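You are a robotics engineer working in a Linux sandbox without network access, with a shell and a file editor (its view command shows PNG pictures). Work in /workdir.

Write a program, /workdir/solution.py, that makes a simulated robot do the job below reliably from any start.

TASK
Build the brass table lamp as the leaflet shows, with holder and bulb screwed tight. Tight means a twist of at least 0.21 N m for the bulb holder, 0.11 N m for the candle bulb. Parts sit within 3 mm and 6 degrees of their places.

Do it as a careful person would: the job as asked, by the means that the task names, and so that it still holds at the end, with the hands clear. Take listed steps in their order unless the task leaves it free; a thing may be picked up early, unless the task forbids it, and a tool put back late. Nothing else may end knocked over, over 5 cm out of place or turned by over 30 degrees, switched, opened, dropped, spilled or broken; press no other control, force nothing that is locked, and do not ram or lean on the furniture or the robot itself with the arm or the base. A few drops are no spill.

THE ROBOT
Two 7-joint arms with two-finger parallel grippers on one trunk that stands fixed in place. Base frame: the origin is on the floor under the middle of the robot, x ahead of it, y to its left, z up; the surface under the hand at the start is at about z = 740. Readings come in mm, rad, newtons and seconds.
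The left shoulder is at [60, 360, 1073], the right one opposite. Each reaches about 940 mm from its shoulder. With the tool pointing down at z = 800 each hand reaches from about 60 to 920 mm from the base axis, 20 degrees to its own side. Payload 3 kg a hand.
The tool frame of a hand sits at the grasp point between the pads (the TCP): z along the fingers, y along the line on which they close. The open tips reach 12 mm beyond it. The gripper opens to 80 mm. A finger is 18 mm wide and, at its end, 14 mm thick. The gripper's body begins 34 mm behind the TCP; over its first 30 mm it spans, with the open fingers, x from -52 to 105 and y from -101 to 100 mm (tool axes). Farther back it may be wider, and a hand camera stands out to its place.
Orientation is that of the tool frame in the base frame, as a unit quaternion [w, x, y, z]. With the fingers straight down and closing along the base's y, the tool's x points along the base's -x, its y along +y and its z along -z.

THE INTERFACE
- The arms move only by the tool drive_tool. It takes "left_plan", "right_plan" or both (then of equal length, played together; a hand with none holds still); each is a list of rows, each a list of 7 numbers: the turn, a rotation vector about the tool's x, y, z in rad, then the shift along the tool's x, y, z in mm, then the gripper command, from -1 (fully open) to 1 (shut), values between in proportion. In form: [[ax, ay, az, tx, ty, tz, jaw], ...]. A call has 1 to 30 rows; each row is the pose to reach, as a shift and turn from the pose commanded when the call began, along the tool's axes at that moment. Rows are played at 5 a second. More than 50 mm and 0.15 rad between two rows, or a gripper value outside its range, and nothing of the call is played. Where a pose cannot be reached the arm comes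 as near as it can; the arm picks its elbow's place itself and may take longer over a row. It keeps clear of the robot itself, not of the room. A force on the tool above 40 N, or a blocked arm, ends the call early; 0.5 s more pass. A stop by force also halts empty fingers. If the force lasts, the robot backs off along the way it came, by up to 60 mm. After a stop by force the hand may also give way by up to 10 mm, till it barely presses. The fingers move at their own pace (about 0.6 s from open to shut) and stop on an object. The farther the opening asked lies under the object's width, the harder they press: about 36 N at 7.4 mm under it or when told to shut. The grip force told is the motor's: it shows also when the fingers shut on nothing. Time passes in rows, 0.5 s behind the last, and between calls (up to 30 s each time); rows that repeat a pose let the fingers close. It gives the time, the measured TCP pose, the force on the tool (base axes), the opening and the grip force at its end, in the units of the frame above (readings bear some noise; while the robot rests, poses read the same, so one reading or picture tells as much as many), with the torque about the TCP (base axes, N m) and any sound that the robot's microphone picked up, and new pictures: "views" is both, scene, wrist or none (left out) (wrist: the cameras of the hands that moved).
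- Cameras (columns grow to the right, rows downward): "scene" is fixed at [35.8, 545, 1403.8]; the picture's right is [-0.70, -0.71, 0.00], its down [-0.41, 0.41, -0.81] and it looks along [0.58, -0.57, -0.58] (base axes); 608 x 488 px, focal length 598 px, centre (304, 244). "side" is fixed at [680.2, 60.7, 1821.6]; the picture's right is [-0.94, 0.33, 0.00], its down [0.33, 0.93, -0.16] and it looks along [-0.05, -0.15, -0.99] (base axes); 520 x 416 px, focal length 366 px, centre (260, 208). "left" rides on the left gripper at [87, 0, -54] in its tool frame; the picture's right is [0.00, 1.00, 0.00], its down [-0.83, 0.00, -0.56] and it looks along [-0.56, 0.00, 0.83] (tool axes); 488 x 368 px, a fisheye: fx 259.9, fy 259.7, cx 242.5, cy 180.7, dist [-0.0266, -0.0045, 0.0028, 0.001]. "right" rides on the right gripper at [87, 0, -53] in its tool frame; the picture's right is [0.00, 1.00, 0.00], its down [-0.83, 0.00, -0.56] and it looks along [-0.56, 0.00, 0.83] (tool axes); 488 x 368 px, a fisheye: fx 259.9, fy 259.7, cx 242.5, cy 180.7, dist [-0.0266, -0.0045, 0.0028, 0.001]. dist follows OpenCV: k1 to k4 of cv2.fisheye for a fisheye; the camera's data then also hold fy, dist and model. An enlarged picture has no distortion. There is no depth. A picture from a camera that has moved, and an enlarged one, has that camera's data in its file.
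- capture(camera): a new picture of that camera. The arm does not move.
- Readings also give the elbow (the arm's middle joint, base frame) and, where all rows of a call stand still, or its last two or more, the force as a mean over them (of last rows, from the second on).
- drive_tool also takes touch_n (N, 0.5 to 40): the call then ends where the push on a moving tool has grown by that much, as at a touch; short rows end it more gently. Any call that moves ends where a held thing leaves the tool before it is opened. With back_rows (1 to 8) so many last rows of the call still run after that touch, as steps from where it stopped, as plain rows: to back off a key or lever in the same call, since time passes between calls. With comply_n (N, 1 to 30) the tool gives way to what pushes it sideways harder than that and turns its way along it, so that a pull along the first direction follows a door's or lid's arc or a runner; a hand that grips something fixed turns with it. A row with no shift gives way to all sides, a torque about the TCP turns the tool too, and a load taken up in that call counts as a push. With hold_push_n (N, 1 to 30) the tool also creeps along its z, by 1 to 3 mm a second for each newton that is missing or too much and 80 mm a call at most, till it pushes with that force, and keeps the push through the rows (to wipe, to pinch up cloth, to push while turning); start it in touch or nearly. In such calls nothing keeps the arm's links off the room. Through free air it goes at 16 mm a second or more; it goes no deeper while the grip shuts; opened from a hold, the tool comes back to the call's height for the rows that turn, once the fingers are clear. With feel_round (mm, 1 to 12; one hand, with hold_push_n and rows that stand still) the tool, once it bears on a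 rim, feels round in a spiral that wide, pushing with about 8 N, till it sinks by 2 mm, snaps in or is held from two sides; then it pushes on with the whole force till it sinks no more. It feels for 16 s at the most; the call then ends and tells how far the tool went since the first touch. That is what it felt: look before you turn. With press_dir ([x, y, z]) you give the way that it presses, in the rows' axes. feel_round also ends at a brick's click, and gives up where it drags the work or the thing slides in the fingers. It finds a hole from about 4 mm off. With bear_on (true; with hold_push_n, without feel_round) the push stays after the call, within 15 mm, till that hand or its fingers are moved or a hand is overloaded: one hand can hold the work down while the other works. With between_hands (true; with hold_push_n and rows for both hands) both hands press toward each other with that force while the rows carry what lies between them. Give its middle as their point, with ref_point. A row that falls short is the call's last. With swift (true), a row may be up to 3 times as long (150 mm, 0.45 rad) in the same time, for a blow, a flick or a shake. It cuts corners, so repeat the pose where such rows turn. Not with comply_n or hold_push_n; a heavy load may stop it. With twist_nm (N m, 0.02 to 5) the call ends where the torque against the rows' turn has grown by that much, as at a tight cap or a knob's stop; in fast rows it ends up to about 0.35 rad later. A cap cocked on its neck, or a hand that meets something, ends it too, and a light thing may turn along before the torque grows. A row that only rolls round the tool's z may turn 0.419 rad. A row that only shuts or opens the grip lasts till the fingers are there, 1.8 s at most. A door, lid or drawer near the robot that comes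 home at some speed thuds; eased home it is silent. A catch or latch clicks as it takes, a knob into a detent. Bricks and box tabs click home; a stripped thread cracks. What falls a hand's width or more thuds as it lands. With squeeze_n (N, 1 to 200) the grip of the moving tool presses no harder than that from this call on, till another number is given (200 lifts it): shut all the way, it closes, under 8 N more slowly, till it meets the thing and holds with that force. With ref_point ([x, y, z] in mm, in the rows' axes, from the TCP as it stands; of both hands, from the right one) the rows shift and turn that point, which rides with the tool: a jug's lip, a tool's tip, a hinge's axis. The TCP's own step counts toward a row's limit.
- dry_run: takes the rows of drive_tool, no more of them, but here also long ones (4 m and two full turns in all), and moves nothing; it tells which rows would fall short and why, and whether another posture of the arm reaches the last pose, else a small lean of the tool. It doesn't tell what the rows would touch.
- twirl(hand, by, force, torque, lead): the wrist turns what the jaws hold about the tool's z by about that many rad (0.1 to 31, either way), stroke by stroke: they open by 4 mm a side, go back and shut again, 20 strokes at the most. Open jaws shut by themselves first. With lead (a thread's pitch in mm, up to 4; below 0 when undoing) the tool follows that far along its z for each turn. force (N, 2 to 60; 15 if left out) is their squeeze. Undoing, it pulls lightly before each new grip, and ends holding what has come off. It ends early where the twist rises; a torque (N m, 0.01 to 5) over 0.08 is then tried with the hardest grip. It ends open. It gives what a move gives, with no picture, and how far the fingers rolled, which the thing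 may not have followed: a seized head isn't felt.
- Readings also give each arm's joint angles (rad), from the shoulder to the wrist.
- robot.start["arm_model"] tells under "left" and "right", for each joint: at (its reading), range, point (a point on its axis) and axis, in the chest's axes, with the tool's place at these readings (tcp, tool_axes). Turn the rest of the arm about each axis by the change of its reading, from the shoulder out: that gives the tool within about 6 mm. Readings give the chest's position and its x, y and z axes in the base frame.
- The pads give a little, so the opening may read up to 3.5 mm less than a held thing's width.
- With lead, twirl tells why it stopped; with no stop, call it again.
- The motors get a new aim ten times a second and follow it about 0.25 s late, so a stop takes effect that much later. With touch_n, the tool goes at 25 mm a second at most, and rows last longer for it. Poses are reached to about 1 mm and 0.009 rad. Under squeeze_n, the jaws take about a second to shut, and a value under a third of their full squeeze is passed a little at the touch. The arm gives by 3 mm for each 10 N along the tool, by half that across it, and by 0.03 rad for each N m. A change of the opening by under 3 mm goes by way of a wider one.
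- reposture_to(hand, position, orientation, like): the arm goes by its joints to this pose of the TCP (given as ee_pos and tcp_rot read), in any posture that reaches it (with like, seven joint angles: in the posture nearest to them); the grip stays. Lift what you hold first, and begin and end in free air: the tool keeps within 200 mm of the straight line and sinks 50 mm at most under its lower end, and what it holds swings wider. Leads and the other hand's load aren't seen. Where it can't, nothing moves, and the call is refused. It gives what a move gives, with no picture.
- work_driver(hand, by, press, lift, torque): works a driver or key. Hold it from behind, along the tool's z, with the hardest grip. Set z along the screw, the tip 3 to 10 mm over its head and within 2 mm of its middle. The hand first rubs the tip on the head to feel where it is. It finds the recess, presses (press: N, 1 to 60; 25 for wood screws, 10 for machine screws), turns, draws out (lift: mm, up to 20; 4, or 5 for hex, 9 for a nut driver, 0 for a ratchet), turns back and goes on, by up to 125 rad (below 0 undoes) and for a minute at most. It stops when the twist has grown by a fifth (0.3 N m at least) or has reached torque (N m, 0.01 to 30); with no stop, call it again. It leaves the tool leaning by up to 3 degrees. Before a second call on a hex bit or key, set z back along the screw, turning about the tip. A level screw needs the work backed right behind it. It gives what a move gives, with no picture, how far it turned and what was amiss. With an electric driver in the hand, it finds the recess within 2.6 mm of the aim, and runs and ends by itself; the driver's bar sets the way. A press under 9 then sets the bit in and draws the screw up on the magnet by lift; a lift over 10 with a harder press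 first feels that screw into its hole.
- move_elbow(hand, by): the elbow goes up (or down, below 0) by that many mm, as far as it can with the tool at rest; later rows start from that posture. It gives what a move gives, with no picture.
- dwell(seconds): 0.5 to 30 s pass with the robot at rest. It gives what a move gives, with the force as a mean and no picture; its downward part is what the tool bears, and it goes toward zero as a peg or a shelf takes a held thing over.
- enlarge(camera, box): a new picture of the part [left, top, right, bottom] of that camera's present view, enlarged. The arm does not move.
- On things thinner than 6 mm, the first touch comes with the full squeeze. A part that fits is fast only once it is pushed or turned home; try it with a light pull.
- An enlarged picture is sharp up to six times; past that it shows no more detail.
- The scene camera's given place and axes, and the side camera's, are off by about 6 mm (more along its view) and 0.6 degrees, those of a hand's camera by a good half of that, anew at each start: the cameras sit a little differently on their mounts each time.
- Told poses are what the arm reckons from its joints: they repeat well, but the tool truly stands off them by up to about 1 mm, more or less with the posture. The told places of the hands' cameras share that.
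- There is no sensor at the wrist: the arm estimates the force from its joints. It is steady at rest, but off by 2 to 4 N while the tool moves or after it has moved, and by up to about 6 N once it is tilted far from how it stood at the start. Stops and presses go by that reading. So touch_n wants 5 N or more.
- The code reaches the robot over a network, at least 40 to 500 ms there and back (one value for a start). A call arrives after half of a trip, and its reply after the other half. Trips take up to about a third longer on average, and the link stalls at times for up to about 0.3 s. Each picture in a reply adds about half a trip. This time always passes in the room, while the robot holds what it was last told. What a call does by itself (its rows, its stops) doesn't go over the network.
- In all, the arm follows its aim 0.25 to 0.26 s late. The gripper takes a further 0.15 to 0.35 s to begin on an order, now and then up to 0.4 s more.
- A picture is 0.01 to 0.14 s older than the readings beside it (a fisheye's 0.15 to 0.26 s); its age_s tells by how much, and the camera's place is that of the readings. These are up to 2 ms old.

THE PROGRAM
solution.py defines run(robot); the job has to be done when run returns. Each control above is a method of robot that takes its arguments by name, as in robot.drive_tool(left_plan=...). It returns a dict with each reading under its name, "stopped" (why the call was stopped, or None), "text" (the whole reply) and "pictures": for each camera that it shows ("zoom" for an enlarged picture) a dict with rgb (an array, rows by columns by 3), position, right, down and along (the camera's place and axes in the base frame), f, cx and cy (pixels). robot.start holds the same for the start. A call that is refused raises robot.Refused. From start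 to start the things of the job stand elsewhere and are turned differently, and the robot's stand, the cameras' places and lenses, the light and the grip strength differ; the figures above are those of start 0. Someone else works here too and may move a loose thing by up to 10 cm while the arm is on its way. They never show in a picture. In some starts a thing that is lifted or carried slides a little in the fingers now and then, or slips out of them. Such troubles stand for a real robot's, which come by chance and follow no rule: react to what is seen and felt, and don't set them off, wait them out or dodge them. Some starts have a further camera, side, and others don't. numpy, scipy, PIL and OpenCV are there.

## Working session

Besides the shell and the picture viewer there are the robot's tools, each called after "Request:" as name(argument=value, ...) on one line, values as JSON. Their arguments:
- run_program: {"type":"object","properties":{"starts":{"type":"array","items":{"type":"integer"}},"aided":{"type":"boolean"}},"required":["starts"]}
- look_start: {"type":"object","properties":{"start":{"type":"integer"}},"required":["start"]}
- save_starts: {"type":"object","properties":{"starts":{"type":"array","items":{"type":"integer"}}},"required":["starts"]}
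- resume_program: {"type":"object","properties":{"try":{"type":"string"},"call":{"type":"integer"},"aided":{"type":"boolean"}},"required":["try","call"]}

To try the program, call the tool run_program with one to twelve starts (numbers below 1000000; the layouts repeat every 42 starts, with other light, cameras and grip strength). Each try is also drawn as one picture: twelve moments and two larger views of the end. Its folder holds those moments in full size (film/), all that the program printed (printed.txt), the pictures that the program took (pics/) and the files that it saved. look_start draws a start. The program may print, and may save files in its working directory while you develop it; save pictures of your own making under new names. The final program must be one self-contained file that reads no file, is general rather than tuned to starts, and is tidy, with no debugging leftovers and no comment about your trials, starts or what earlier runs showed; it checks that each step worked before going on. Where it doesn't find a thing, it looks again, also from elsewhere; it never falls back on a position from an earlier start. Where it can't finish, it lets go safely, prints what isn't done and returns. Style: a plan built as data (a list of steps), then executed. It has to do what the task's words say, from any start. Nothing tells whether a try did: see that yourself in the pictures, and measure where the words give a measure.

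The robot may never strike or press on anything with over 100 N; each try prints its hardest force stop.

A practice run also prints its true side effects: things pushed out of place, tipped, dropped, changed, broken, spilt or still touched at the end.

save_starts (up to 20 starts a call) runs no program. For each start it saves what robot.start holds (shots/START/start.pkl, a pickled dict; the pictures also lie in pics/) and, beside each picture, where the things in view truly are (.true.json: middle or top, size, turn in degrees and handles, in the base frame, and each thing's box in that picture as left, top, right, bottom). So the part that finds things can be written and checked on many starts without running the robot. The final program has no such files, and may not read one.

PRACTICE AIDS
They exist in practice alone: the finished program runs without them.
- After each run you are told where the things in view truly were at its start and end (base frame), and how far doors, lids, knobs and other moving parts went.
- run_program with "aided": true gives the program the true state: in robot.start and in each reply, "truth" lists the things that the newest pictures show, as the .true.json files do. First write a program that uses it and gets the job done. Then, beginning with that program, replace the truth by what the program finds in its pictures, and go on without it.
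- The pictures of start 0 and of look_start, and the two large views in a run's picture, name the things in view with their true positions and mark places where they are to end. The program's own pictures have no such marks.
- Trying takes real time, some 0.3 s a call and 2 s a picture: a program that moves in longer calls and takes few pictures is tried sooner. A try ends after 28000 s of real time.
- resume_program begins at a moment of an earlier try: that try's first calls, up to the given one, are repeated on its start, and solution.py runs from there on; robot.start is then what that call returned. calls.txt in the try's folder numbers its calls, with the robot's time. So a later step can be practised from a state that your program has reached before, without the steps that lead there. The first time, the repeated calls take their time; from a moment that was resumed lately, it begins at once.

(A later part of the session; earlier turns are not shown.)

```bash
cd /workdir/dev/src; cat 00_head.py 10_geom.py 15_things.py
```

```text
"""Build the brass table lamp: stack the parts on the foot's rod, screw holder and bulb tight,
and put chimney and shade on.

The hand cameras find every thing by its colour and by fitting its known shape to the pictures'
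edges. Grips and paths are chosen against a model of what stands on the worktop. PLAN, at the end
of the file, lists the steps.

Lengths are in mm and, unless said otherwise, in the robot's base frame.
"""
import heapq
from collections import namedtuple
from dataclasses import dataclass, replace
from functools import cached_property, lru_cache
from itertools import product

import cv2
import numpy as np
from scipy.optimize import least_squares
from scipy.spatial import ConvexHull, cKDTree
from scipy.spatial.transform import Rotation

X, Y, Z = np.eye(3)

# The worktop
TABLE = 740.0
BOARD = 10.0
WORKTOP = (230, 1000, -580, 580)    # x and y bounds of the search for things

# The arm, and the gripper as boxes (x, x, y, y, z, z) in the tool's frame
UPPER_ARM, FOREARM, WRIST_OFFSET, HAND_LENGTH = 326.6, 392.8, 88.0, 207.0
PALM = (-28, 28, -102, 102, -105, -34)
GRIPPER = [(-32, 32, -102, 102, -105, -34), (-52, -28, -20, 20, -80, -44),
           (68, 106, -15, 15, -88, -46), (25, 75, -8, 8, -100, -65)]

# Pictures
FAINT_EDGE = 8.0
RECOGNISED = 0.25
COARSE = (20, 15, 12, 9, 6, 4, 3, 2, 2)             # reaches of the search for edges, step by step
ROUGH = (4, 3, 2, 1.5, 1)
FINE = (2, 1.5, 1, 0.7, 0.5, 0.4, 0.3, 0.3)
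SURVEY = ((470, 380, 20), (470, 130, 20), (640, 130, 10), (640, 380, 10))   # camera x, y and tool pitch

# Mean and spread of log(red / green), log(blue / green) and log(green), against the table's grey
COLOURS = {
    "grey": ((0.00, 0.00, -0.08), (0.020, 0.020, 0.20)),
    "wood": ((0.25, -0.32, 0.00), (0.040, 0.050, 0.18)),
    "brass": ((0.25, -0.85, 0.05), (0.060, 0.200, 0.45)),
    "green": ((-0.45, -0.32, -0.45), (0.180, 0.100, 0.30)),
    "white": ((0.035, -0.05, 0.42), (0.025, 0.030, 0.18)),
    "brown": ((0.27, -0.20, -0.75), (0.070, 0.090, 0.35)),
    "black": ((0.06, -0.06, -1.25), (0.070, 0.090, 0.40)),
    "glass": ((0.06, -0.13, -0.08), (0.035, 0.040, 0.20)),
    "purple": ((0.48, 0.45, -1.00), (0.120, 0.160, 0.25)),
}


# --------------------------------------------------------------------------- geometry

def unit(v):
    v = np.asarray(v, float)
    return v / np.sqrt((v * v).sum(-1, keepdims=True) + 1e-24)


def turn(rotvec):
    return cv2.Rodrigues(np.asarray(rotvec, float))[0]


def rotvec(matrix):
    return Rotation.from_matrix(matrix).as_rotvec()


def angle(a, b):
    """Angle between two directions in degrees."""
    return float(np.degrees(np.arccos(np.clip(unit(a) @ unit(b), -1, 1))))


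def heading(degrees):
    return np.array([np.cos(np.radians(degrees)), np.sin(np.radians(degrees)), 0.0])


def swing(a, b):
    """The smallest rotation that takes direction a to direction b."""
    axis = np.cross(a, b)
    if np.linalg.norm(axis) < 1e-9:
        axis = np.cross(a, X if abs(a[0]) < 0.9 else Y)
    return turn(unit(axis) * np.radians(angle(a, b)))


def box_distance(points, boxes):
    """Distance from each point to the nearest of some boxes."""
    boxes = np.asarray(boxes)
    outside = np.maximum(np.maximum(boxes[:, ::2] - points[:, None], points[:, None] - boxes[:, 1::2]), 0)
    return np.sqrt((outside ** 2).sum(-1).min(-1))


def finger_boxes(gap):
    boxes = []
    for x, inner, outer, back, front in ((9.5, 0, 14, -7, 12), (11, 3, 22, -20, -7), (12, 9, 27, -34, -20)):
        boxes += [(-x, x, gap / 2 + inner, gap / 2 + outer, back, front),
                  (-x, x, -gap / 2 - outer, -gap / 2 - inner, back, front)]
    return boxes


@dataclass(frozen=True, eq=False)
class Pose:
    """A frame: its origin and its axes (columns) in some other frame."""
    p: np.ndarray
    R: np.ndarray

    @staticmethod
    def along(point, axis):
        """The frame at a point with its z along an axis and its y level."""
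        z = unit(axis)
        y = unit(np.cross(Z, z)) if np.hypot(*z[:2]) > 1e-9 else Y
        return Pose(np.asarray(point, float), np.column_stack([np.cross(y, z), y, z]))

    @property
    def axis(self):
        return self.R[:, 2]

    def __mul__(self, other):
        return Pose(self.p + self.R @ other.p, self.R @ other.R)

    def inverse(self):
        return Pose(-self.R.T @ self.p, self.R.T)

    def outward(self, points):
        return np.asarray(points) @ self.R.T + self.p

    def inward(self, points):
        return (np.asarray(points) - self.p) @ self.R

    def shifted(self, by):
        return Pose(self.p + by, self.R)

    def rolled(self, degrees):
        """Turned about its own z."""
        return Pose(self.p, self.R @ turn(Z * np.radians(degrees)))


class Solid:
    """A solid of revolution about z, given by its closed (r, z) profile, outside to the right."""

    def __init__(self, profile):
        self.profile = np.array(profile, float)
        self.run = np.roll(self.profile, -1, 0) - self.profile
        self.normal = unit(self.run[:, ::-1] * [1, -1])
        self.radius, self.height = self.profile.max(0)
        self.middle = Z * self.height / 2
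        corners = np.vstack([self.profile, [[0, 0], [0, self.height]]])
        self.hull = corners[ConvexHull(corners).vertices]
        self.reversible = all((r, self.height - z) in profile for r, z in profile)

    def rings(self, profile, spacing):
        out = []
        for r, z in profile:
            a = np.linspace(0, 2 * np.pi, int(2 * np.pi * r / spacing) + 1, endpoint=False)
            out.append(np.c_[r * np.cos(a), r * np.sin(a), np.full(len(a), z)])
        return np.vstack(out)

    @cached_property
    def corners(self):
        return self.rings(self.hull, self.radius / 4)

    def surface(self, spacing):
        """Points that cover the surface."""
        line = [p + d * t for p, d in zip(self.profile, self.run)
                for t in np.linspace(0, 1, int(np.linalg.norm(d) / spacing) + 1, endpoint=False)]
        return self.rings(line, min(spacing, self.radius / 4))

    @cached_property
    def skin(self):
        return self.surface(6)

    def flipped(self, pose):
        """The same place, end for end."""
        return Pose.along(pose.outward(2 * self.middle), -pose.axis)

    def depth(self, axis):
        """How far the solid reaches below its origin when its axis points this way."""
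        r, z = self.profile.T
        return float(np.max(r * np.hypot(*axis[:2]) - z * axis[2]))

    def resting(self, axis, place, floor):
        """The pose with this axis, the middle over a place and the lowest point on a floor."""
        origin = np.asarray(place) - axis * self.height / 2
        return Pose.along([*origin[:2], floor + self.depth(axis)], axis)

    def stances(self, place):
        """The ways in which it may stand or lie at a place, on the table or on a board."""
        rise = np.roll(self.hull, -1, 0) - self.hull
        dr, dz = rise[rise[:, 1].argmax()]
        axes = [Z, -Z] + [unit(heading(yaw) * dz + Z * dr) for yaw in range(0, 360, 15)]
        return [self.resting(axis, place, TABLE + BOARD / 2) for axis in axes]

    def edges(self, eye):
        """Points and tangents of the contours and creases that are seen from the eye."""
        rho, bearing = np.hypot(*eye[:2]), np.arctan2(eye[1], eye[0])
        spacing = np.clip(self.radius / 8, 1.5, 5)
        points, tangents, outs = [], [], []
        for i, (r, z) in enumerate(self.profile):
            before, after = self.normal[i - 1], self.normal[i]
            if r > 1 and (before @ after < 0.999):
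                a = np.linspace(0, 2 * np.pi, max(int(2 * np.pi * r / spacing), 20), endpoint=False)
                toward = np.c_[rho * np.cos(a - bearing) - r, np.full(len(a), eye[2] - z)]
                fronts = (toward @ before > 0).astype(int) + (toward @ after > 0)
                sharp = before @ after < 0.9
                a = a[(fronts == 1) | (sharp & (fronts == 2))]
                radial = np.c_[np.cos(a), np.sin(a), 0 * a]
                points.append(radial * r + Z * z)
                tangents.append(np.cross(Z, radial))
                out = unit(before + after)
                outs.append(radial * out[0] + Z * out[1])
            dr, dz = self.run[i]
            grazing = after[0] * r + after[1] * (z - eye[2])
            if r + dr / 2 > 1 and abs(grazing) < abs(after[0]) * rho:
                count = int(np.hypot(dr, dz) / spacing + 0.5)
                t = ((np.arange(count) + 0.5) / max(count, 1))[:, None]
                for side in (-1, 1):
                    a = bearing + side * np.arccos(grazing / (after[0] * rho))
                    radial = np.array([np.cos(a), np.sin(a), 0])
                    points.append(radial * (r + dr * t) + Z * (z + dz * t))
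                    tangents.append(np.tile(unit(radial * dr + Z * dz), (count, 1)))
                    outs.append(np.tile(radial * after[0] + Z * after[1], (count, 1)))
        points, tangents, outs = map(np.vstack, (points, tangents, outs))
        seen = ~self.hides(points + 0.15 * outs, eye)
        return points[seen], tangents[seen]

    def hides(self, points, eye):
        """Whether the surface lies between each point and the eye."""
        ray = eye - points
        nr, nz = self.normal.T
        level = (self.normal * self.profile).sum(1) - np.outer(points[:, 2], nz)
        slope = np.outer(ray[:, 2], nz)
        a = np.outer((ray[:, :2] ** 2).sum(1), nr ** 2) - slope ** 2
        b = np.outer((ray[:, :2] * points[:, :2]).sum(1), nr ** 2) + level * slope
        c = np.outer((points[:, :2] ** 2).sum(1), nr ** 2) - level ** 2
        square = np.where(np.abs(nr) < 1e-9, 0, b * b - a * c)
        hit = np.zeros(len(points), bool)
        for side in (-1, 1):
            t = (-b + side * np.sqrt(np.maximum(square, 0))) / np.where(np.abs(a) < 1e-12, 1e-12, a)
            at = points[:, None] + t[..., None] * ray[:, None]
            offset = np.stack([np.hypot(at[..., 0], at[..., 1]), at[..., 2]], -1) - self.profile
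            along = (offset * self.run).sum(-1) / (self.run ** 2).sum(-1)
            on = np.abs((offset * self.normal).sum(-1)) < 0.01
            hit |= ((square >= 0) & (t > 0) & (t < 1) & on & (along >= 0) & (along <= 1)).any(1)
        return hit


class Upright(Solid):
    """A solid that always stands on the table."""

    def stances(self, place):
        return [self.resting(Z, place, TABLE)]


class Sheet:
    """A thing that is known by one flat four-sided face, with pegs (x, y, radius, top) on it."""

    def __init__(self, corners, pegs=()):
        self.corners = np.array(corners, float)
        self.pegs = pegs
        self.middle = self.corners.mean(0)
        self.radius = np.linalg.norm(self.corners - self.middle, axis=1).max()
        self.height = self.corners[:, 2].max()

    @cached_property
    def skin(self):
        a, b, _, d = self.corners
        u, v = (np.linspace(0, 1, int(np.linalg.norm(end - a) / 6) + 1) for end in (b, d))
        face = (a + u[:, None, None] * (b - a) + v[None, :, None] * (d - a)).reshape(-1, 3)
        pegs = [heading(around) * r + [x, y, z] for x, y, r, top in self.pegs
                for around in range(0, 360, 30) for z in (top, top - 6)]
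        return np.vstack([face, *pegs])

    def stances(self, place):
        turns = [turn(Z * np.radians(yaw)) for yaw in range(-42, 43, 6)]
        return [Pose(np.r_[(place - R @ self.middle)[:2], TABLE], R) for R in turns]

    def edges(self, eye):
        run = np.roll(self.corners, -1, 0) - self.corners
        t = np.linspace(0.03, 0.97, 30)[:, None, None]
        return (self.corners + t * run).reshape(-1, 3), np.tile(unit(run), (30, 1))


# --------------------------------------------------------------------------- the things

@dataclass(frozen=True, eq=False)
class Thing:
    name: str
    colour: str
    shape: object
    holds: tuple = ()       # heights and widths at which it can be gripped, the best first
    squeeze: float = 35.0


def ring(*outside):
    """A solid with the bore for the rod, which is chamfered at its lower end."""
    return Solid([(5.3, 0), *outside, (4.5, outside[-1][1]), (4.5, 0.8)])


def board(x, y, *pegs):
    return Sheet([(-x, -y, BOARD), (x, -y, BOARD), (x, y, BOARD), (-x, y, BOARD)], pegs)


ROD_RADIUS, ROD_TOP = 3.75, 161.0

FOOT = Thing("foot", "brass", Upright([
    (0, 1.5), (61, 1.5), (61, 9.65), (51.85, 12.2), (49.25, 17.05), (29.85, 20.9), (28.05, 24),
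    (ROD_RADIUS, 24), (ROD_RADIUS, ROD_TOP - 2), (3, ROD_TOP), (0, ROD_TOP)]))
COLLAR = Thing("collar", "brass", ring((24, 0), (23.5, 9.5), (13.9, 14.8), (13, 22)), ((18.5, 27), (6, 48)))
COLUMN = Thing("column", "green", ring((14.85, 0), (12.9, 56)), ((46, 27), (36, 27.5), (24, 28.5), (12, 29)))
BEAD = Thing("bead", "white", ring((11, 0), (17.9, 7), (17.9, 19), (11, 26)), ((13, 36),))
SLEEVE = Thing("sleeve", "brown", ring((11, 0), (11, 20)), ((12, 22),))
CUP = Thing("cup", "brass", ring((28.7, 0), (29, 15), (27.7, 15), (26.4, 4)), ((9, 58),))
HOLDER = Thing("bulb holder", "black", Solid([
    (5.3, 0), (13.6, 0), (14.4, 1.5), (14.6, 17), (15.1, 19), (15, 38), (14.1, 40), (8.6, 40),
    (7.3, 38.7), (7, 24), (0, 24), (0, 12), (4.3, 12), (4.3, 1)]), ((30, 30), (22, 30), (10, 29.5)))
BULB = Thing("bulb", "white", Solid([
    (0, 0), (4.6, 0), (6.8, 3.8), (6.8, 15.8), (10.5, 16), (16.4, 29), (16.4, 46.2), (5, 68.2),
    (3.8, 70), (0, 70)]), ((38, 33),), squeeze=20.0)
CHIMNEY = Thing("chimney", "glass", Solid([(22, 0), (25, 0), (25, 112), (22, 112)]),
                ((98, 50), (80, 50), (56, 50), (32, 50), (14, 50)), squeeze=20.0)
SHADE = Thing("shade", "purple", Solid([
    (0, 0), (65.9, 0), (64.5, 3.8), (31.9, 72.7), (12, 72.7), (8, 77), (8.1, 92.3), (6.7, 94), (0, 94)]),
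    ((86, 16),))
LEAFLET = Thing("leaflet", "white", Sheet([(0, -210, 0), (193, -210, 265), (193, 210, 265), (0, 210, 0)]))
PARTS_BOARD = Thing("parts board", "wood", board(
    123.5, 107, (-87, -67.5, 14, 28), (-87, -1, 4, 22), (-83.5, 66, 4, 22)))
PEG_BOARD = Thing("peg board", "wood", board(79, 84, *[(x, y, 4, 22) for x in (-45, 40) for y in (-40, 50)]))

PARTS = (SHADE, CHIMNEY, COLUMN, BULB, BEAD, CUP, COLLAR, HOLDER, SLEEVE)   # the plainest to see first
RINGS = (COLLAR, COLUMN, BEAD, SLEEVE, CUP)
BOARDS = (PARTS_BOARD, PEG_BOARD)
```

```bash
cd /workdir/dev/src; cat 20_view.py 30_find.py
```

```text
# --------------------------------------------------------------------------- pictures

@dataclass
class Camera:
    mount: Pose                 # its place in the tool's frame
    grey: np.ndarray = None     # the colour in which it shows the table


class View:
    """One picture of a hand camera, with the tool's pose when it was taken."""

    def __init__(self, picture, source, tool, gap):
        self.rgb = picture["rgb"]
        self.source, self.tool, self.gap = source, tool, gap
        self.focal = np.array([picture["f"], picture.get("fy", picture["f"])])
        self.centre = np.array([picture["cx"], picture["cy"]])
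        self.dist = picture.get("dist")
        self.levels = [self.rgb.astype(np.float32)]

    @property
    def camera(self):
        return self.tool * self.source.mount

    def project(self, points):
        q = self.camera.inward(points)
        if self.dist is None:
            return q[..., :2] / np.maximum(q[..., 2:], 1) * self.focal + self.centre
        r = np.maximum(np.linalg.norm(q[..., :2], axis=-1, keepdims=True), 1e-9)
        theta = np.arctan2(r, q[..., 2:])
        bent = theta * (1 + sum(k * theta ** (2 * i + 2) for i, k in enumerate(self.dist)))
        return q[..., :2] / r * bent * self.focal + self.centre

    def rays(self, pixels):
        """Directions, in the base frame, in which these pixels look."""
        q = (pixels - self.centre) / self.focal
        if self.dist is None:
            return unit(np.concatenate([q, np.ones_like(q[..., :1])], -1)) @ self.camera.R.T
        theta = bent = np.maximum(np.linalg.norm(q, axis=-1, keepdims=True), 1e-9)
        for _ in range(4):
            theta = bent / (1 + sum(k * theta ** (2 * i + 2) for i, k in enumerate(self.dist)))
        return np.concatenate([q / bent * np.sin(theta), np.cos(theta)], -1) @ self.camera.R.T

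    def scale(self, point):
        """Pixels per millimetre at a point."""
        offset = point - self.camera.p
        across = unit(np.cross(offset, self.camera.R[:, 1]))
        return float(np.linalg.norm(self.project(point + across) - self.project(point)))

    @cached_property
    def depth(self):
        """For each pixel, how far away the hand itself is (infinite where it does not show)."""
        rows, columns = np.indices(self.rgb.shape[:2])
        pixels = np.stack([columns, rows], -1)[::2, ::2] + 1.0
        rays = self.rays(pixels) @ self.tool.R + 1e-9
        depth = np.full(rays.shape[:2], np.inf, np.float32)
        for box in finger_boxes(self.gap) + [PALM]:
            low, high = ((np.array(box[end::2]) - self.source.mount.p) / rays for end in (0, 1))
            enter, leave = np.minimum(low, high).max(-1), np.maximum(low, high).min(-1)
            depth = np.where((enter < leave) & (enter > 0), np.minimum(depth, enter), depth)
        if self.dist is not None:
            depth[np.linalg.norm(pixels - self.centre, axis=-1) > 255] = 0
        return cv2.erode(depth[rows // 2, columns // 2], np.ones((5, 5)))

    def sees(self, points, pixels):
        """Whether points fall inside the picture, clear of the hand."""
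        height, width = self.rgb.shape[:2]
        inside = ((pixels > 2) & (pixels < [width - 3, height - 3])).all(-1)
        u, v = np.clip(pixels, 0, [width - 1, height - 1]).astype(int).T
        return inside & (self.depth[v, u] > np.linalg.norm(points - self.camera.p, axis=-1) + 8)

    def sample(self, pixels, step):
        """Colours at these places, from a copy of the picture that suits steps of this length."""
        level = int(np.clip(np.round(np.log2(max(step, 1))), 0, 4))
        while len(self.levels) <= level:
            self.levels.append(cv2.pyrDown(self.levels[-1]))
        at = ((pixels - 0.5) / 2 ** level).astype(np.float32)
        return cv2.remap(self.levels[level], at, None, cv2.INTER_LINEAR, borderMode=cv2.BORDER_REPLICATE)

    @cached_property
    def colours(self):
        """For each colour, how likely each pixel is to show it."""
        smooth = cv2.GaussianBlur(self.levels[0], (0, 0), 1.5 if self.dist is None else 0.8)
        red, green, blue = np.moveaxis(np.log((smooth + 4) / (self.source.grey + 4)), -1, 0)
        tint = np.stack([red - green, blue - green, green], -1)
        odds = {name: (1 + (((tint - mean) / spread) ** 2).sum(-1) / 5) ** -4 / np.prod(spread)
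                for name, (mean, spread) in COLOURS.items()}
        total = sum(odds.values())
        return {name: (odd / total).astype(np.float32) for name, odd in odds.items()}

    def shows(self, colour, points):
        """Per point: evidence for the colour (-1 to 1), and whether the point is in sight (0 to 1)."""
        at = (self.project(points) - 0.5).astype(np.float32)
        clear = np.isinf(self.depth).astype(np.float32)
        return [cv2.remap(layer, at, None, cv2.INTER_LINEAR)
                for layer in (clear * (2 * self.colours[colour] - 1), clear)]


@dataclass
class Match:
    """Model edge points against the edges of one picture."""
    points: np.ndarray      # base frame
    pulls: np.ndarray       # base-frame directions, square to the edge and to the line of sight
    misses: np.ndarray      # mm from each point to its edge, along its pull
    weights: np.ndarray     # 0 to 1: how clear that edge is


def match_edges(view, shape, pose, reach, screens=()):
    """Look for an edge within about `reach` mm of each edge point of a shape at a pose."""
    eye = view.camera.p
    points, tangents = shape.edges(pose.inward(eye))
    points, tangents = pose.outward(points), tangents @ pose.R.T
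    seen = view.sees(points, view.project(points))
    for solid, place in screens:
        seen &= ~solid.hides(place.inward(points), place.inward(eye))
    if seen.sum() < 5:
        return Match(np.zeros((0, 3)), np.zeros((0, 3)), np.zeros(0), np.zeros(0))
    points, tangents = points[seen], tangents[seen]
    pixels = view.project(points)
    pulls = unit(np.cross(tangents, points - eye))
    along = unit(view.project(points + 0.1 * tangents) - pixels)
    across = along[:, ::-1] * [1, -1]
    gain = ((view.project(points + 0.1 * pulls) - pixels) * across).sum(1) * 10
    step = max(reach * np.median(np.abs(gain)) / 3, 0.7)
    steps = np.arange(-9, 10) * step
    line = pixels[:, None] + steps[None, :, None] * across[:, None]
    strips = np.stack([view.sample(line + k * max(step, 1.5) * along[:, None], step) for k in (-1, 0, 1)])
    light = np.sqrt((strips.mean((0, 2, 3)) + 20) / 120)[:, None]
    normal = np.linalg.norm(strips[:, :, 2:].mean(0) - strips[:, :, :-2].mean(0), axis=-1)
    skew = np.linalg.norm(strips[2] - strips[0], axis=-1)[:, 1:-1]
    edge = np.maximum(normal - 0.6 * skew, 0) / light
    edge = np.maximum(edge - np.percentile(edge, 35, axis=1, keepdims=True), 0)
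    steps = steps[1:-1]
    near = edge * np.exp(-0.5 * (steps / (3 * step)) ** 2)
    index = np.arange(len(steps))
    peak = near.argmax(1)
    bump = edge ** 2 * np.exp(-0.5 * ((index - peak[:, None]) / 1.5) ** 2) + 1e-9
    misses = (bump * steps).sum(1) / bump.sum(1) / gain
    strength = near.max(1) ** 2
    return Match(points, pulls, misses, strength / (strength + FAINT_EDGE ** 2))


@dataclass
class Fit:
    pose: Pose
    score: float            # the share of the shape's edges that the pictures bear out


def fit_pose(views, shape, pose, reaches, slack, screens=()):
    """Move a shape onto its edges in the pictures, in steps that reach less and less far.

    `slack` is a function of the pose. It gives rows and values of further linear conditions on
    the step (shift of the middle in mm, turn about it in rad). Since the arm's readings are a
    little off, each view may see the shape shifted somewhat.
    """
    shifts = np.zeros((len(views), 3))
    size = 6 + shifts.size
    damping = np.r_[[0.05] * 3, [0.05 * shape.radius] * 3, [1.5] * shifts.size]
    for reach in reaches:
        middle = pose.outward(shape.middle)
        rows, values = slack(pose)
        rows = [np.diag(damping), np.pad(rows, ((0, 0), (0, shifts.size)))]
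        values = [-damping * np.r_[np.zeros(6), shifts.ravel()], values]
        hits = []
        for i, view in enumerate(views):
            match = match_edges(view, shape, pose.shifted(shifts[i]), reach, screens)
            block = np.zeros((len(match.points), size))
            block[:, :3] = block[:, 6 + 3 * i:9 + 3 * i] = match.pulls
            block[:, 3:6] = np.cross(match.points - middle, match.pulls)
            weight = np.sqrt(match.weights / (1 + (match.misses / (0.6 * reach)) ** 2))
            rows.append(block * weight[:, None])
            values.append(match.misses * weight)
            hits.extend(match.weights * np.exp(-(match.misses / reach) ** 2))
        step = np.linalg.lstsq(np.vstack(rows), np.concatenate(values), rcond=None)[0]
        R = turn(step[3:6]) @ pose.R
        pose = Pose(middle + step[:3] - R @ shape.middle, R)
        shifts += step[6:].reshape(-1, 3)
    return Fit(pose, sum(hits) / (len(hits) + 5))


def free(pose):
    return np.zeros((0, 6)), np.zeros(0)


def standing(height, firmness=30.0):
    """Conditions for a thing that stands level with its origin at a height."""
    def slack(pose):
        rows = np.diag([0, 0, firmness, 3000, 3000, 0])
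        return rows, rows @ np.r_[0, 0, height - pose.p[2], np.cross(pose.axis, Z)]
    return slack


def fit_mount(views, poses):
    """The camera's true place on the hand, from where each view sees the same upright thing."""
    told = views[0].source.mount
    seen = [view.camera.inverse() * pose for view, pose in zip(views, poses)]

    def mount(x):
        return Pose(told.p + x[:3], turn(x[3:6]) @ told.R)

    def misfit(x):
        placed = [view.tool * mount(x) * pose for view, pose in zip(views, seen)]
        return np.concatenate([0.13 * x[:3], 65 * x[3:6]]
                              + [np.r_[pose.p - [*x[6:], TABLE], 130 * pose.axis[:2]] for pose in placed])

    return mount(least_squares(misfit, np.r_[np.zeros(6), poses[0].p[:2]], loss="soft_l1").x)


# --------------------------------------------------------------------------- finding things

def level_grid(xs, ys, z):
    return np.stack(np.meshgrid(xs, ys, [z], indexing="ij"), -1)[:, :, 0]


def table_grey(views):
    """The colour of the bare table: that of the paler half of the worktop's middle."""
    points = level_grid(np.arange(250, 800, 10.0), np.arange(-500, 500, 10.0), TABLE).reshape(-1, 3)
    colours = np.vstack([view.sample(view.project(points)[None], 1)[0][view.sees(points, view.project(points))]
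                         for view in views])
    saturation = np.ptp(colours, axis=1) / (colours.max(1) + 1)
    return np.median(colours[saturation < np.median(saturation) + 0.03], axis=0)


def colour_spots(views, thing, allowed, count):
    """Places on the worktop where a patch of the thing's colour and rough size shows."""
    step, size = 4.0, thing.shape.radius / 4.0
    grid = level_grid(np.arange(*WORKTOP[:2], step), np.arange(*WORKTOP[2:], step),
                      TABLE + min(thing.shape.middle[2], 35))
    evidence, sight = np.sum([view.shows(thing.colour, grid) for view in views], axis=0)
    share = (evidence + sight) / (2 * sight + 0.5)
    patch = cv2.GaussianBlur(share, (0, 0), 0.4 * size) - 0.7 * cv2.GaussianBlur(share, (0, 0), 1.2 * size)
    patch *= allowed(grid)
    spots = []
    while len(spots) < count and patch.max() > 0.05:
        spots.append(grid[np.unravel_index(patch.argmax(), patch.shape)])
        patch[np.linalg.norm(grid - spots[-1], axis=-1) < thing.shape.radius + 10] = 0
    return spots


def match_outline(views, thing, poses, span):
    """Slide each pose by up to `span` mm to where the thing's outline holds its colour best.

    The fits come best first; a score of 1 means that colour throughout and none of it around.
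    """
    shape = thing.shape
    step = float(np.clip(shape.radius / 14, 1.4, 6))
    slide, half = int(span / step), int((1.3 * shape.radius + 0.7 * shape.height) / step) + 4
    centre = np.mean([pose.outward(shape.middle) for pose in poses], axis=0)
    ticks = np.arange(-slide - half, slide + half + 1) * step
    grid = level_grid(centre[0] + ticks, centre[1] + ticks, centre[2])
    layers = [(view.camera.p, *view.shows(thing.colour, grid)) for view in views]
    fits = []
    for pose in poses:
        corners = pose.outward(shape.corners)
        scores, weight = np.zeros((2 * slide + 1,) * 2), 0.1
        for eye, evidence, sight in layers:
            cast = eye + (corners - eye) * (centre[2] - eye[2]) / np.minimum(corners[:, 2:] - eye[2], -20)
            outline = cv2.convexHull(((cast - centre)[:, 1::-1] / step + half).astype(np.float32))
            inside = np.zeros((2 * half + 1,) * 2, np.float32)
            cv2.fillConvexPoly(inside, np.round(outline * 16).astype(np.int32), 1, shift=4)
            around = cv2.dilate(inside, cv2.getStructuringElement(cv2.MORPH_ELLIPSE, (7, 7))) - inside
            kernel = inside / (inside.sum() + 1) - around / (around.sum() + 1)
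            seen = (np.abs(kernel) * sight[slide:len(ticks) - slide, slide:len(ticks) - slide]).sum()
            if seen > 0.4:
                scores += cv2.matchTemplate(evidence, kernel, cv2.TM_CCORR)
                weight += seen
        best = np.unravel_index(scores.argmax(), scores.shape)
        fits.append(Fit(pose.shifted(np.r_[(np.array(best) - slide) * step, 0]), scores.max() / weight))
    return sorted(fits, key=lambda fit: -fit.score)


def sightings(views, thing, allowed):
    """Likely poses of a thing anywhere on the worktop, best first."""
    fits = []
    for spot in colour_spots(views, thing, allowed, 4):
        fit = match_outline(views, thing, thing.shape.stances(spot)[::2], 15 + 0.6 * thing.shape.radius)[0]
        again = thing.shape.stances(fit.pose.outward(thing.shape.middle))
        fits.append(match_outline(views, thing, again, 6 + 0.15 * thing.shape.radius)[0])
    return sorted(fits, key=lambda fit: -fit.score)


def supported(shape):
    """Conditions for a part whose lowest point is about at the height of table and boards."""
    def slack(pose):
        lowest = pose.p[2] - shape.depth(pose.axis)
        return np.array([[0, 0, 0.1, 0, 0, 0]]), np.array([0.1 * (TABLE + BOARD / 2 - lowest)])
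    return slack


def polish(views, shape, pose, slack, screens=()):
    """The best fit near a pose. Jolts shake it loose from edges that merely run near the right ones."""
    best = fit_pose(views, shape, pose, FINE, slack, screens)
    sight = pose.p - views[0].camera.p
    size = np.clip(shape.radius / 20, 0.7, 2)
    for jolt in np.random.default_rng(0).normal(size=(12, 7)):
        R = turn(0.04 * jolt[:3]) @ best.pose.R
        middle = best.pose.outward(shape.middle) + size * jolt[3:6] + 0.02 * jolt[6] * sight
        fit = fit_pose(views, shape, Pose(middle - R @ shape.middle, R), FINE, slack, screens)
        best = max(best, fit, key=lambda fit: fit.score)
    return best


def identify(views, thing, place, screens=()):
    """The pose of a part that close views show near a place, however it stands or lies."""
    shape, slack = thing.shape, supported(thing.shape)

    def judged(fit):
        return Fit(fit.pose, np.sqrt(fit.score * max(match_outline(views, thing, [fit.pose], 0)[0].score, 0)))

    leaning = [shape.resting(unit(Z + 0.25 * heading(yaw)), place, TABLE) for yaw in range(0, 360, 60)]
    ranked = [fit.pose for fit in match_outline(views, thing, shape.stances(place) + leaning, 25)]
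    poses = [pose for rank, pose in enumerate(ranked) if rank < 9 or abs(pose.axis[2]) > 0.999]
    fits = [judged(fit_pose(views, shape, pose.shifted(floor * Z), ROUGH + FINE[3:6], slack, screens))
            for pose in poses for floor in (-BOARD / 2, BOARD / 2)]
    pose = max(fits, key=lambda fit: fit.score).pose
    fits = [polish(views, shape, either, slack, screens) for either in (pose, shape.flipped(pose))]
    fit = judged(max(fits, key=lambda fit: fit.score))
    axis = -fit.pose.axis if shape.reversible and fit.pose.axis[2] < -0.5 else fit.pose.axis
    axis = Z if angle(axis, Z) < 3 else axis
    return Fit(Pose.along(fit.pose.outward(shape.middle) - axis * shape.middle[2], axis), fit.score)


def keeping(known):
    """Conditions for a part that has the height and the axis of a known pose."""
    def slack(pose):
        rows = np.diag([0, 0, 2, 300, 300, 300])
        return rows, rows @ np.r_[0, 0, known.p[2] - pose.p[2], np.cross(pose.axis, known.axis)]
    return slack


def fit_held(views, shape, expected, tool):
    """The pose of a part between the pads, which may have slid and swung from where it is expected."""
    across = tool.R[:, 1]

    def slack(pose):
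        shift = expected.outward(shape.middle) - pose.outward(shape.middle)
        swung = np.cross(pose.axis, expected.axis)
        rows = np.diag([0.3] * 3 + [15] * 3)
        return rows, rows @ np.r_[shift, swung]

    starts = [Pose(tool.p + turn(across * swung) @ (expected.p - tool.p) - slid * Z, turn(across * swung) @ expected.R)
              for swung in (0, -0.15, 0.15) for slid in (0, 5)]
    fits = [fit_pose(views, shape, pose, ROUGH + FINE, slack) for pose in starts]
    return max(fits, key=lambda fit: fit.score)
```

```bash
cd /workdir/dev/src; cat 40_arms.py 50_plan.py
```

```text
# --------------------------------------------------------------------------- the arms

class Trouble(Exception):
    """Something went otherwise than planned."""


class Link:
    """The robot, with its newest readings."""

    def __init__(self, robot):
        self.robot = robot
        self.readings = dict(robot.start)

    def call(self, control, **arguments):
        try:
            reply = getattr(self.robot, control)(**arguments)
        except self.robot.Refused as refusal:
            raise Trouble(f"{control} was refused: {refusal}") from refusal
        self.readings.update(reply)
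        return reply


def pointing(yaw, direction=-Z):
    """Axes of a tool that points in a direction, with its camera looking toward a yaw."""
    return swing(-Z, direction) @ turn(Z * np.radians(yaw)) @ np.diag([-1.0, 1.0, -1.0])


@dataclass(frozen=True, eq=False)
class Grip:
    part: Thing
    held: Pose              # the part's pose in the tool's frame
    width: float            # the part's width between the pads
    opening: float          # how far the fingers open to take it and to let it go
    cost: float

    @property
    def axial(self):
        """Whether the part's axis is that of the tool, so that the wrist can screw it."""
        return angle(self.held.axis, -Z) < 3.5 and np.linalg.norm(self.held.inward(np.zeros(3))[:2]) < 1.5


class Hand:
    """One arm with its gripper and its camera."""

    def __init__(self, link, name, side):
        self.link, self.name, self.side = link, name, side
        start = link.readings
        self.shoulder = np.add(start["chest position"], start["arm_model"][name]["point"][0])
        self.lens = start["pictures"][name]
        axes = Rotation.from_matrix(np.column_stack([self.lens[key] for key in ("right", "down", "along")]))
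        self.camera = Camera(self.pose.inverse() * Pose(np.array(self.lens["position"]), axes.as_matrix()))
        self.rest = Pose(np.array([380.0, 440 * side, 1100]), pointing(0))
        self.jaw = -1.0
        self.grip = None

    def reading(self, key):
        return np.array(self.link.readings[f"{self.name}_{key}"], float)

    @property
    def pose(self):
        return Pose(self.reading("ee_pos"), Rotation.from_quat(np.roll(self.reading("tcp_rot"), -1)).as_matrix())

    @property
    def gap(self):
        return float(self.reading("finger_gap"))

    # What the arm can do

    def easy_yaw(self, point):
        """The yaw at which the last joint is in the middle of its range, with the tool at a point."""
        x, y, _ = point - self.shoulder
        return np.degrees(np.arctan2(y, x)) - 45 * self.side

    def yaw(self, pose):
        """The tool's yaw, counted the way round that the last joint allows."""
        x, y, _ = swing(pose.axis, -Z) @ -pose.R[:, 0]
        easy = self.easy_yaw(pose.p)
        return easy + (np.degrees(np.arctan2(y, x)) - easy + 180) % 360 - 180

    def limb(self, pose):
        """Rough places of the last joint, the wrist and the elbow, with the tool at a pose."""
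        last = pose.p - HAND_LENGTH * pose.axis
        hinge = unit(np.cross(Z, last - self.shoulder))
        wrist = last - WRIST_OFFSET * unit(np.cross(pose.axis, hinge))
        span = np.linalg.norm(wrist - self.shoulder)
        toward = (wrist - self.shoulder) / span
        along = min((UPPER_ARM ** 2 - FOREARM ** 2 + span ** 2) / (2 * span), UPPER_ARM)
        elbow = self.shoulder + along * toward + np.sqrt(max(UPPER_ARM ** 2 - along ** 2, 0)) * np.cross(toward, hinge)
        return last, wrist, elbow

    def balls(self, pose):
        """Centres and radii of balls that cover the arm behind the gripper, however its wrist swings."""
        last, wrist, elbow = self.limb(pose)
        wrists = [last + turn(swung * pose.axis) @ (wrist - last) for swung in (-0.9, 0, 0.9)]
        forearm = [wrist + t * (elbow - wrist) for t in (0.2, 0.4, 0.6)]
        centres = [pose.p - 125 * pose.axis, pose.p - 165 * pose.axis, last, *wrists, *forearm]
        return np.array(centres), np.array([58, 70, 58, 58, 58, 58, 70, 70, 70])

    def strain(self, pose):
        """How awkward a pose is for the arm; infinite if it is out of reach."""
        _, wrist, elbow = self.limb(pose)
        span = np.linalg.norm(wrist - self.shoulder)
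        twist = abs(self.yaw(pose) - self.easy_yaw(pose.p))
        lean = angle(pose.axis, -Z)
        bend = pose.axis @ np.cross(unit(np.cross(Z, wrist - self.shoulder)), unit(wrist - elbow))
        if not 215 < span < UPPER_ARM + FOREARM - 6 or twist > 140 or (lean > 40 and not 0.45 < bend):
            return np.inf
        return (twist / 120) ** 4 + np.exp((span - 700) / 15) + lean / 20 * max(0.6 - bend, 0)

    def way(self, start, end, step=40.0):
        """Poses that lead from one pose to another, at most a step apart."""
        yaws, axes = (self.yaw(start), self.yaw(end)), (start.axis, end.axis)
        turning = 1.15 * (abs(yaws[1] - yaws[0]) + angle(*axes))
        count = int(max(np.linalg.norm(end.p - start.p), 5 * turning) / step) + 1
        lean = rotvec(swing(*axes))
        return [Pose(start.p + t * (end.p - start.p), pointing(np.interp(t, (0, 1), yaws), turn(t * lean) @ axes[0]))
                for t in np.arange(1, count + 1) / count]

    def plan(self, poses):
        """The rows that lead through these poses, as the argument of a call."""
        back = self.pose.inverse()
        steps = [back * pose for pose in poses]
        return {f"{self.name}_plan": [np.r_[rotvec(step.R), step.p, self.jaw].tolist() for step in steps]}

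    def can_pass(self, stations):
        """Whether the robot itself finds these poses in reach, one after the other."""
        stations = [self.pose, *stations]
        poses = [pose for leg in zip(stations, stations[1:]) for pose in self.way(*leg, step=350)]
        return "every row is in reach" in self.link.call("dry_run", **self.plan(poses[:30]))["text"]

    # Moving

    def drive(self, poses, **options):
        """One call that leads through a few poses and lets the arm settle at the last."""
        reply = self.link.call("drive_tool", **self.plan(poses + poses[-1:] * 2), views="none", **options)
        self.check_grip()
        return reply

    def follow(self, poses, **options):
        """Drive through any number of poses. Tell whether nothing stopped the arm."""
        return not any(self.drive(poses[i:i + 20], **options)["stopped"] for i in range(0, len(poses), 20))

    def travel(self, poses):
        if not self.follow(poses) or np.linalg.norm(self.pose.p - poses[-1].p) > 5:
            raise Trouble(f"the {self.name} arm did not get through")

    def move(self, goal, step=25.0):
        self.travel(self.way(self.pose, goal, step))

    def settle(self, goal):
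        """Move to a pose close by, as exactly as the arm can."""
        for _ in range(5):
            self.move(goal, 10)
            if np.linalg.norm((self.pose.p - goal.p)[:2]) < 0.45:
                break

    def sink(self, goal):
        """Go down to a pose slowly, stopping at a touch. Tell how far above it the tool ends."""
        self.follow(self.way(self.pose, goal, 5), touch_n=6)
        return self.pose.p[2] - goal.p[2]

    def feel_in(self):
        """Feel round for the hole or the pin that the held part has missed by a little."""
        self.drive([self.pose], hold_push_n=7, feel_round=4, press_dir=(-Z @ self.pose.R).tolist())

    # Gripping

    def holding_at(self, target):
        """The tool pose, turned as little as possible, in which the held part is at a target."""
        R = swing(self.pose.R @ self.grip.held.axis, target.axis) @ self.pose.R
        return Pose(target.p - R @ self.grip.held.p, R)

    def open(self, gap):
        self.grip, self.jaw = None, float(np.clip(1 - gap / 40, -1, 1))
        self.link.call("drive_tool", **self.plan([self.pose]), views="none")

    def shut(self, grip, force):
        self.jaw = 1.0
        self.link.call("drive_tool", **self.plan([self.pose] * 2), views="none", squeeze_n=force)
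        self.grip = grip
        self.check_grip()

    def check_grip(self):
        if self.grip and self.gap < 0.5 * self.grip.width:
            part, self.grip = self.grip.part, None
            raise Trouble(f"the {part.name} is not in the fingers")

    # Screwing

    def twirl(self, by, lead, torque):
        """Spin a part along its thread, ending with the fingers open. Tell whether it has come home."""
        reply = self.link.call("twirl", hand=self.name, by=by, force=15, lead=lead, torque=torque)
        self.grip, self.jaw = None, 1 - self.gap / 40
        return "rose to the torque" in reply["text"]

    def nudge(self, degrees):
        """Turn the tool a little about its axis and read the twist against that."""
        self.drive([self.pose.rolled(degrees)])
        return self.reading("torque")[2]

    def tighten(self, grip, degrees, torque):
        """Turn a part on in small steps until it bears a torque. Give the mean of the last readings."""
        self.move(self.pose.rolled(-25))
        idle = np.mean([self.nudge(degrees) for _ in range(10)])
        self.shut(grip, 200)
        twists = []
        while len(twists) < 6 or (np.mean(twists[-6:]) < torque and len(twists) < 14):
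            twists.append(self.nudge(degrees) - idle)
        return float(np.mean(twists[-6:]))

    # Looking

    def view(self, picture):
        return View(picture, self.camera, self.pose, self.gap)

    def wide_view(self):
        return self.view(self.link.call("capture", camera=self.name)["pictures"][self.name])

    def close_view(self, points, margin):
        """An enlarged picture of these points, with a margin of some millimetres round them."""
        lens = self.view(self.lens)
        pixels = lens.project(points)
        half = max(np.ptp(pixels, axis=0).max() / 2 + margin * lens.scale(points.mean(0)), 40)
        size = np.array(lens.rgb.shape[1::-1])
        half = min(half, size.min() / 2)
        centre = np.clip((pixels.min(0) + pixels.max(0)) / 2, half, size - half)
        box = np.r_[centre - half, centre + half].astype(int).tolist()
        return self.view(self.link.call("enlarge", camera=self.name, box=box)["pictures"]["zoom"])


# --------------------------------------------------------------------------- choosing grips and paths

class Obstacles:
    """The things on the worktop, as the points of their surfaces."""
    FAR = 20.0

    def __init__(self, poses):
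        self.things = list(poses)
        skins = [pose.outward(thing.shape.skin) for thing, pose in poses.items()] + [[[0, 0, 0]]]
        self.points = np.vstack(skins)
        self.owners = np.repeat(np.arange(len(skins)), [len(skin) for skin in skins])
        self.tree = cKDTree(self.points)

    def gaps(self, hand, pose, opening, grip=None):
        """How near the arm and its load come to each thing and, last, to the table (at most FAR)."""
        groups = [finger_boxes(opening), GRIPPER]
        if grip:
            corners = grip.held.outward(grip.part.shape.corners)
            groups.append([np.c_[corners.min(0), corners.max(0)].ravel()])
        centres, radii = hand.balls(pose)
        distances, nearest = self.tree.query(centres)
        gaps = np.full(self.owners[-1] + 1, self.FAR)
        np.minimum.at(gaps, self.owners[nearest], distances - radii)
        lowest = np.min(centres[:, 2] - radii)
        points = pose.inward(self.points)
        for boxes in map(np.array, groups):
            low, high = boxes[:, ::2], boxes[:, 1::2]
            near = ((points > low.min(0) - self.FAR) & (points < high.max(0) + self.FAR)).all(1)
            np.minimum.at(gaps, self.owners[near], box_distance(points[near], boxes))
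            lowest = min(lowest, pose.p[2] + np.minimum(low * pose.R[2], high * pose.R[2]).sum(1).min())
        gaps[-1] = min(lowest - TABLE, self.FAR)
        return gaps

    def risk(self, hand, pose, opening, handled):
        """A cost for how close the arm comes to things; it has to come close to the handled ones."""
        gaps = self.gaps(hand, pose, opening)
        comfort = [2.5 if thing in handled else 5 if thing in BOARDS else 14 for thing in self.things] + [5]
        return np.inf if gaps.min() < 1.8 else 8 * np.sum(np.maximum(1 - gaps / comfort, 0) ** 2)

    def open_above(self, hand, pose, opening):
        """Whether the hand can come straight down to a pose."""
        return all(self.gaps(hand, pose.shifted(lift * Z), opening).min() > 1.8 for lift in (8, 16, 30, 50, 80))

    def route(self, hand, goal):
        """The lowest clear path for a hand: straight up, across, and straight down to a pose."""
        start, step = hand.pose, 30 if hand.grip else 40
        for height in np.arange(min(start.p[2], goal.p[2]), 1250, 20):
            over = [end.shifted(Z * max(height - end.p[2], 0)) for end in (start, goal)]
            across = [over[0]] + hand.way(*over, step)
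            if all(self.gaps(hand, pose, hand.gap, hand.grip).min() > 15 for pose in across):
                return hand.way(start, over[0], step) + across[1:] + hand.way(over[1], goal, step)
        raise Trouble(f"no clear path for the {hand.name} arm")


def cheapest(options, *extras):
    """Yield (cost, item) in order of cost: that listed in the options plus what the extras add.

    The extras take time, so they are worked out only for items that may still come first.
    """
    heap = [(cost, i, 0, item) for i, (cost, item) in enumerate(options)]
    heapq.heapify(heap)
    while heap and heap[0][0] < np.inf:
        cost, i, stage, item = heapq.heappop(heap)
        if stage == len(extras):
            yield cost, item
        else:
            heapq.heappush(heap, (cost + extras[stage](item), i, stage + 1, item))


def first_in_reach(ranked, in_reach):
    """The first of some ranked items that passes the robot's own test of reach, or None."""
    return next((item for _, (_, item) in zip(range(40), ranked) if in_reach(item)), None)


@lru_cache(None)
def grips(part):
    """The ways to hold a part across its axis: where on it, how deep in the fingers, and at what tilt."""
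    found, surface = [], part.shape.surface(2)
    for (rank, (height, width)), depth, tilt in product(enumerate(part.holds), (3, 6, 9), range(-180, 180, 10)):
        axis = turn(Y * np.radians(tilt)) @ -Z
        held = Pose.along(depth * Z - height * axis, axis)
        skin = held.outward(surface)
        if box_distance(skin, finger_boxes(width + 3)).min() > 0.2 and box_distance(skin, GRIPPER).min() > 4:
            cost = 0.8 * rank + (depth / 9) ** 2 + 0.7 * (tilt != 0)
            found += [Grip(part, held, width, width + 14, cost), Grip(part, held, width, width + 8, cost + 1)]
    return found


def tool_poses(target, grip, most, spacing):
    """Poses of a tool that holds its part at a target and leans at most so far, with a cost for leaning."""
    axes = target.R @ Rotation.from_euler("z", np.arange(0, 360, spacing)[:, None], degrees=True).as_matrix() @ grip.held.R.T
    leans = np.degrees(np.arccos(np.clip(-axes[:, 2, 2], -1, 1)))
    slopes = np.degrees(np.abs(axes[:, 2, 1]))
    costs = (leans / max(0.45 * most, 20)) ** 2 + (slopes / 8) ** 2
    return [(costs[i], Pose(target.p - axes[i] @ grip.held.p, axes[i]))
            for i in np.flatnonzero((leans <= most) & (slopes < 25))]


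def headroom(grip):
    """How far the rod may reach beyond the held part's lower end before it meets the gripper."""
    lengths = np.arange(0, 200.0)
    sides = [grip.held.outward(np.outer(lengths, Z) + side * ROD_RADIUS * X) for side in (-1, 1)]
    blocked = np.min([box_distance(side, GRIPPER) for side in sides], axis=0) < 2.5
    return lengths[blocked].min(initial=np.inf)


@dataclass(frozen=True, eq=False)
class Goal:
    """Where a part is to be put."""
    targets: list           # cost and pose of each place that will do
    hover: float            # how far above its place the part is held first
    lean: float = 70.0      # how far the tool may lean there
    rod: float = 0.0        # how far the rod reaches above the place
    beneath: tuple = ()     # the things that it is put on

    def rise(self, grip):
        """How far above its place the part must be let go, to slide down the rest of the rod."""
        return max(self.rod - headroom(grip), 0)

    def placings(self, hand, grip, obstacles):
        """Ranked poses of the tool in which to let the part go."""
        rise = self.rise(grip)
        options = [(cost + leaning + rise / 50, pose.shifted(rise * Z)) for cost, target in self.targets
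                   for leaning, pose in tool_poses(target, grip, self.lean, 20)]
        return cheapest(options, hand.strain, lambda pose: hand.strain(pose.shifted((self.hover - rise) * Z)),
                        lambda pose: obstacles.risk(hand, pose, grip.opening, self.beneath))

    def stations(self, grip, pose):
        return [pose.shifted((self.hover - self.rise(grip)) * Z), pose]


Pick = namedtuple("Pick", "hand grip tool")


def choose_pick(hands, part, pose, goal, obstacles, shunned):
    """Hand, grip and tool pose with which a part can be taken and brought to a goal, or None.

    Tool poses like the shunned ones, which have failed before, are taken last.
    """
    @lru_cache(None)
    def placing(hand, grip):
        return next(goal.placings(hand, grip, obstacles), (np.inf, None))

    def awkwardness(pick):
        return pick.hand.strain(pick.tool) + 5 * sum(abs(pick.tool.R[:, 1] @ other.R[:, 1]) > 0.9 for other in shunned)

    def in_reach(pick):
        hand, grip, tool = pick
        above = tool.shifted(100 * Z)
        return (obstacles.open_above(hand, tool, grip.opening)
                and hand.can_pass([above, tool, above, *goal.stations(grip, placing(hand, grip)[1])]))

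    target = Pose.along(pose.p, pose.axis)
    options = [(grip.cost + cost + 2 * (hand.side * pose.p[1] < -120), Pick(hand, grip, tool))
               for grip in grips(part) for cost, tool in tool_poses(target, grip, 60, 10) for hand in hands]
    ranked = cheapest(options, awkwardness, lambda pick: obstacles.risk(pick.hand, pick.tool, pick.grip.opening, [part]),
                      lambda pick: placing(pick.hand, pick.grip)[0])
    return first_in_reach(ranked, in_reach)


def free_places(part, obstacles, near):
    """A few places on the bare table, in reach of both arms, with room round them, and a cost for each."""
    grid = level_grid(np.arange(340, 661, 10.0), np.arange(-280, 281, 10.0), TABLE).reshape(-1, 3)
    room = cKDTree(obstacles.points[:, :2]).query(grid[:, :2])[0] - max(part.shape.radius, part.shape.middle[2])
    cost = np.exp((60 - room) / 25) + np.linalg.norm(grid - near, axis=1) / 400 + np.abs(grid[:, 1]) / 200
    cost[room < 12] = np.inf
    places = []
    while len(places) < 6 and cost.min() < np.inf:
        places.append((cost.min(), grid[cost.argmin()]))
        cost[np.linalg.norm(grid - places[-1][1], axis=1) < 70] = np.inf
    return places


def table_goals(part, obstacles, near):
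    """Where a part may be put down to be gripped anew: upright if it can be, else lying."""
    places = free_places(part, obstacles, near)
    lying = part.shape.stances(near)[2::3]
    return [Goal([(cost, part.shape.resting(axis, place, TABLE)) for cost, place in places for axis in axes], 25)
            for axes in ([Z], [pose.axis for pose in lying])]


def viewpoints(hand, point, yaws):
    """Tool poses from which the hand's camera looks at a point, each with a cost."""
    outward = unit((point - hand.shoulder) * [1, 1, 0])
    options = []
    for (cost, yaw), lean, distance in product(yaws, (0, 0.25, 0.5), (230, 300, 370)):
        R = pointing(hand.easy_yaw(point) + yaw, unit(lean * outward - Z))
        camera = Pose(np.zeros(3), R) * hand.camera.mount
        options.append((cost + 2 * lean + distance / 100, Pose(point - distance * camera.axis - camera.p, R)))
    return options
```

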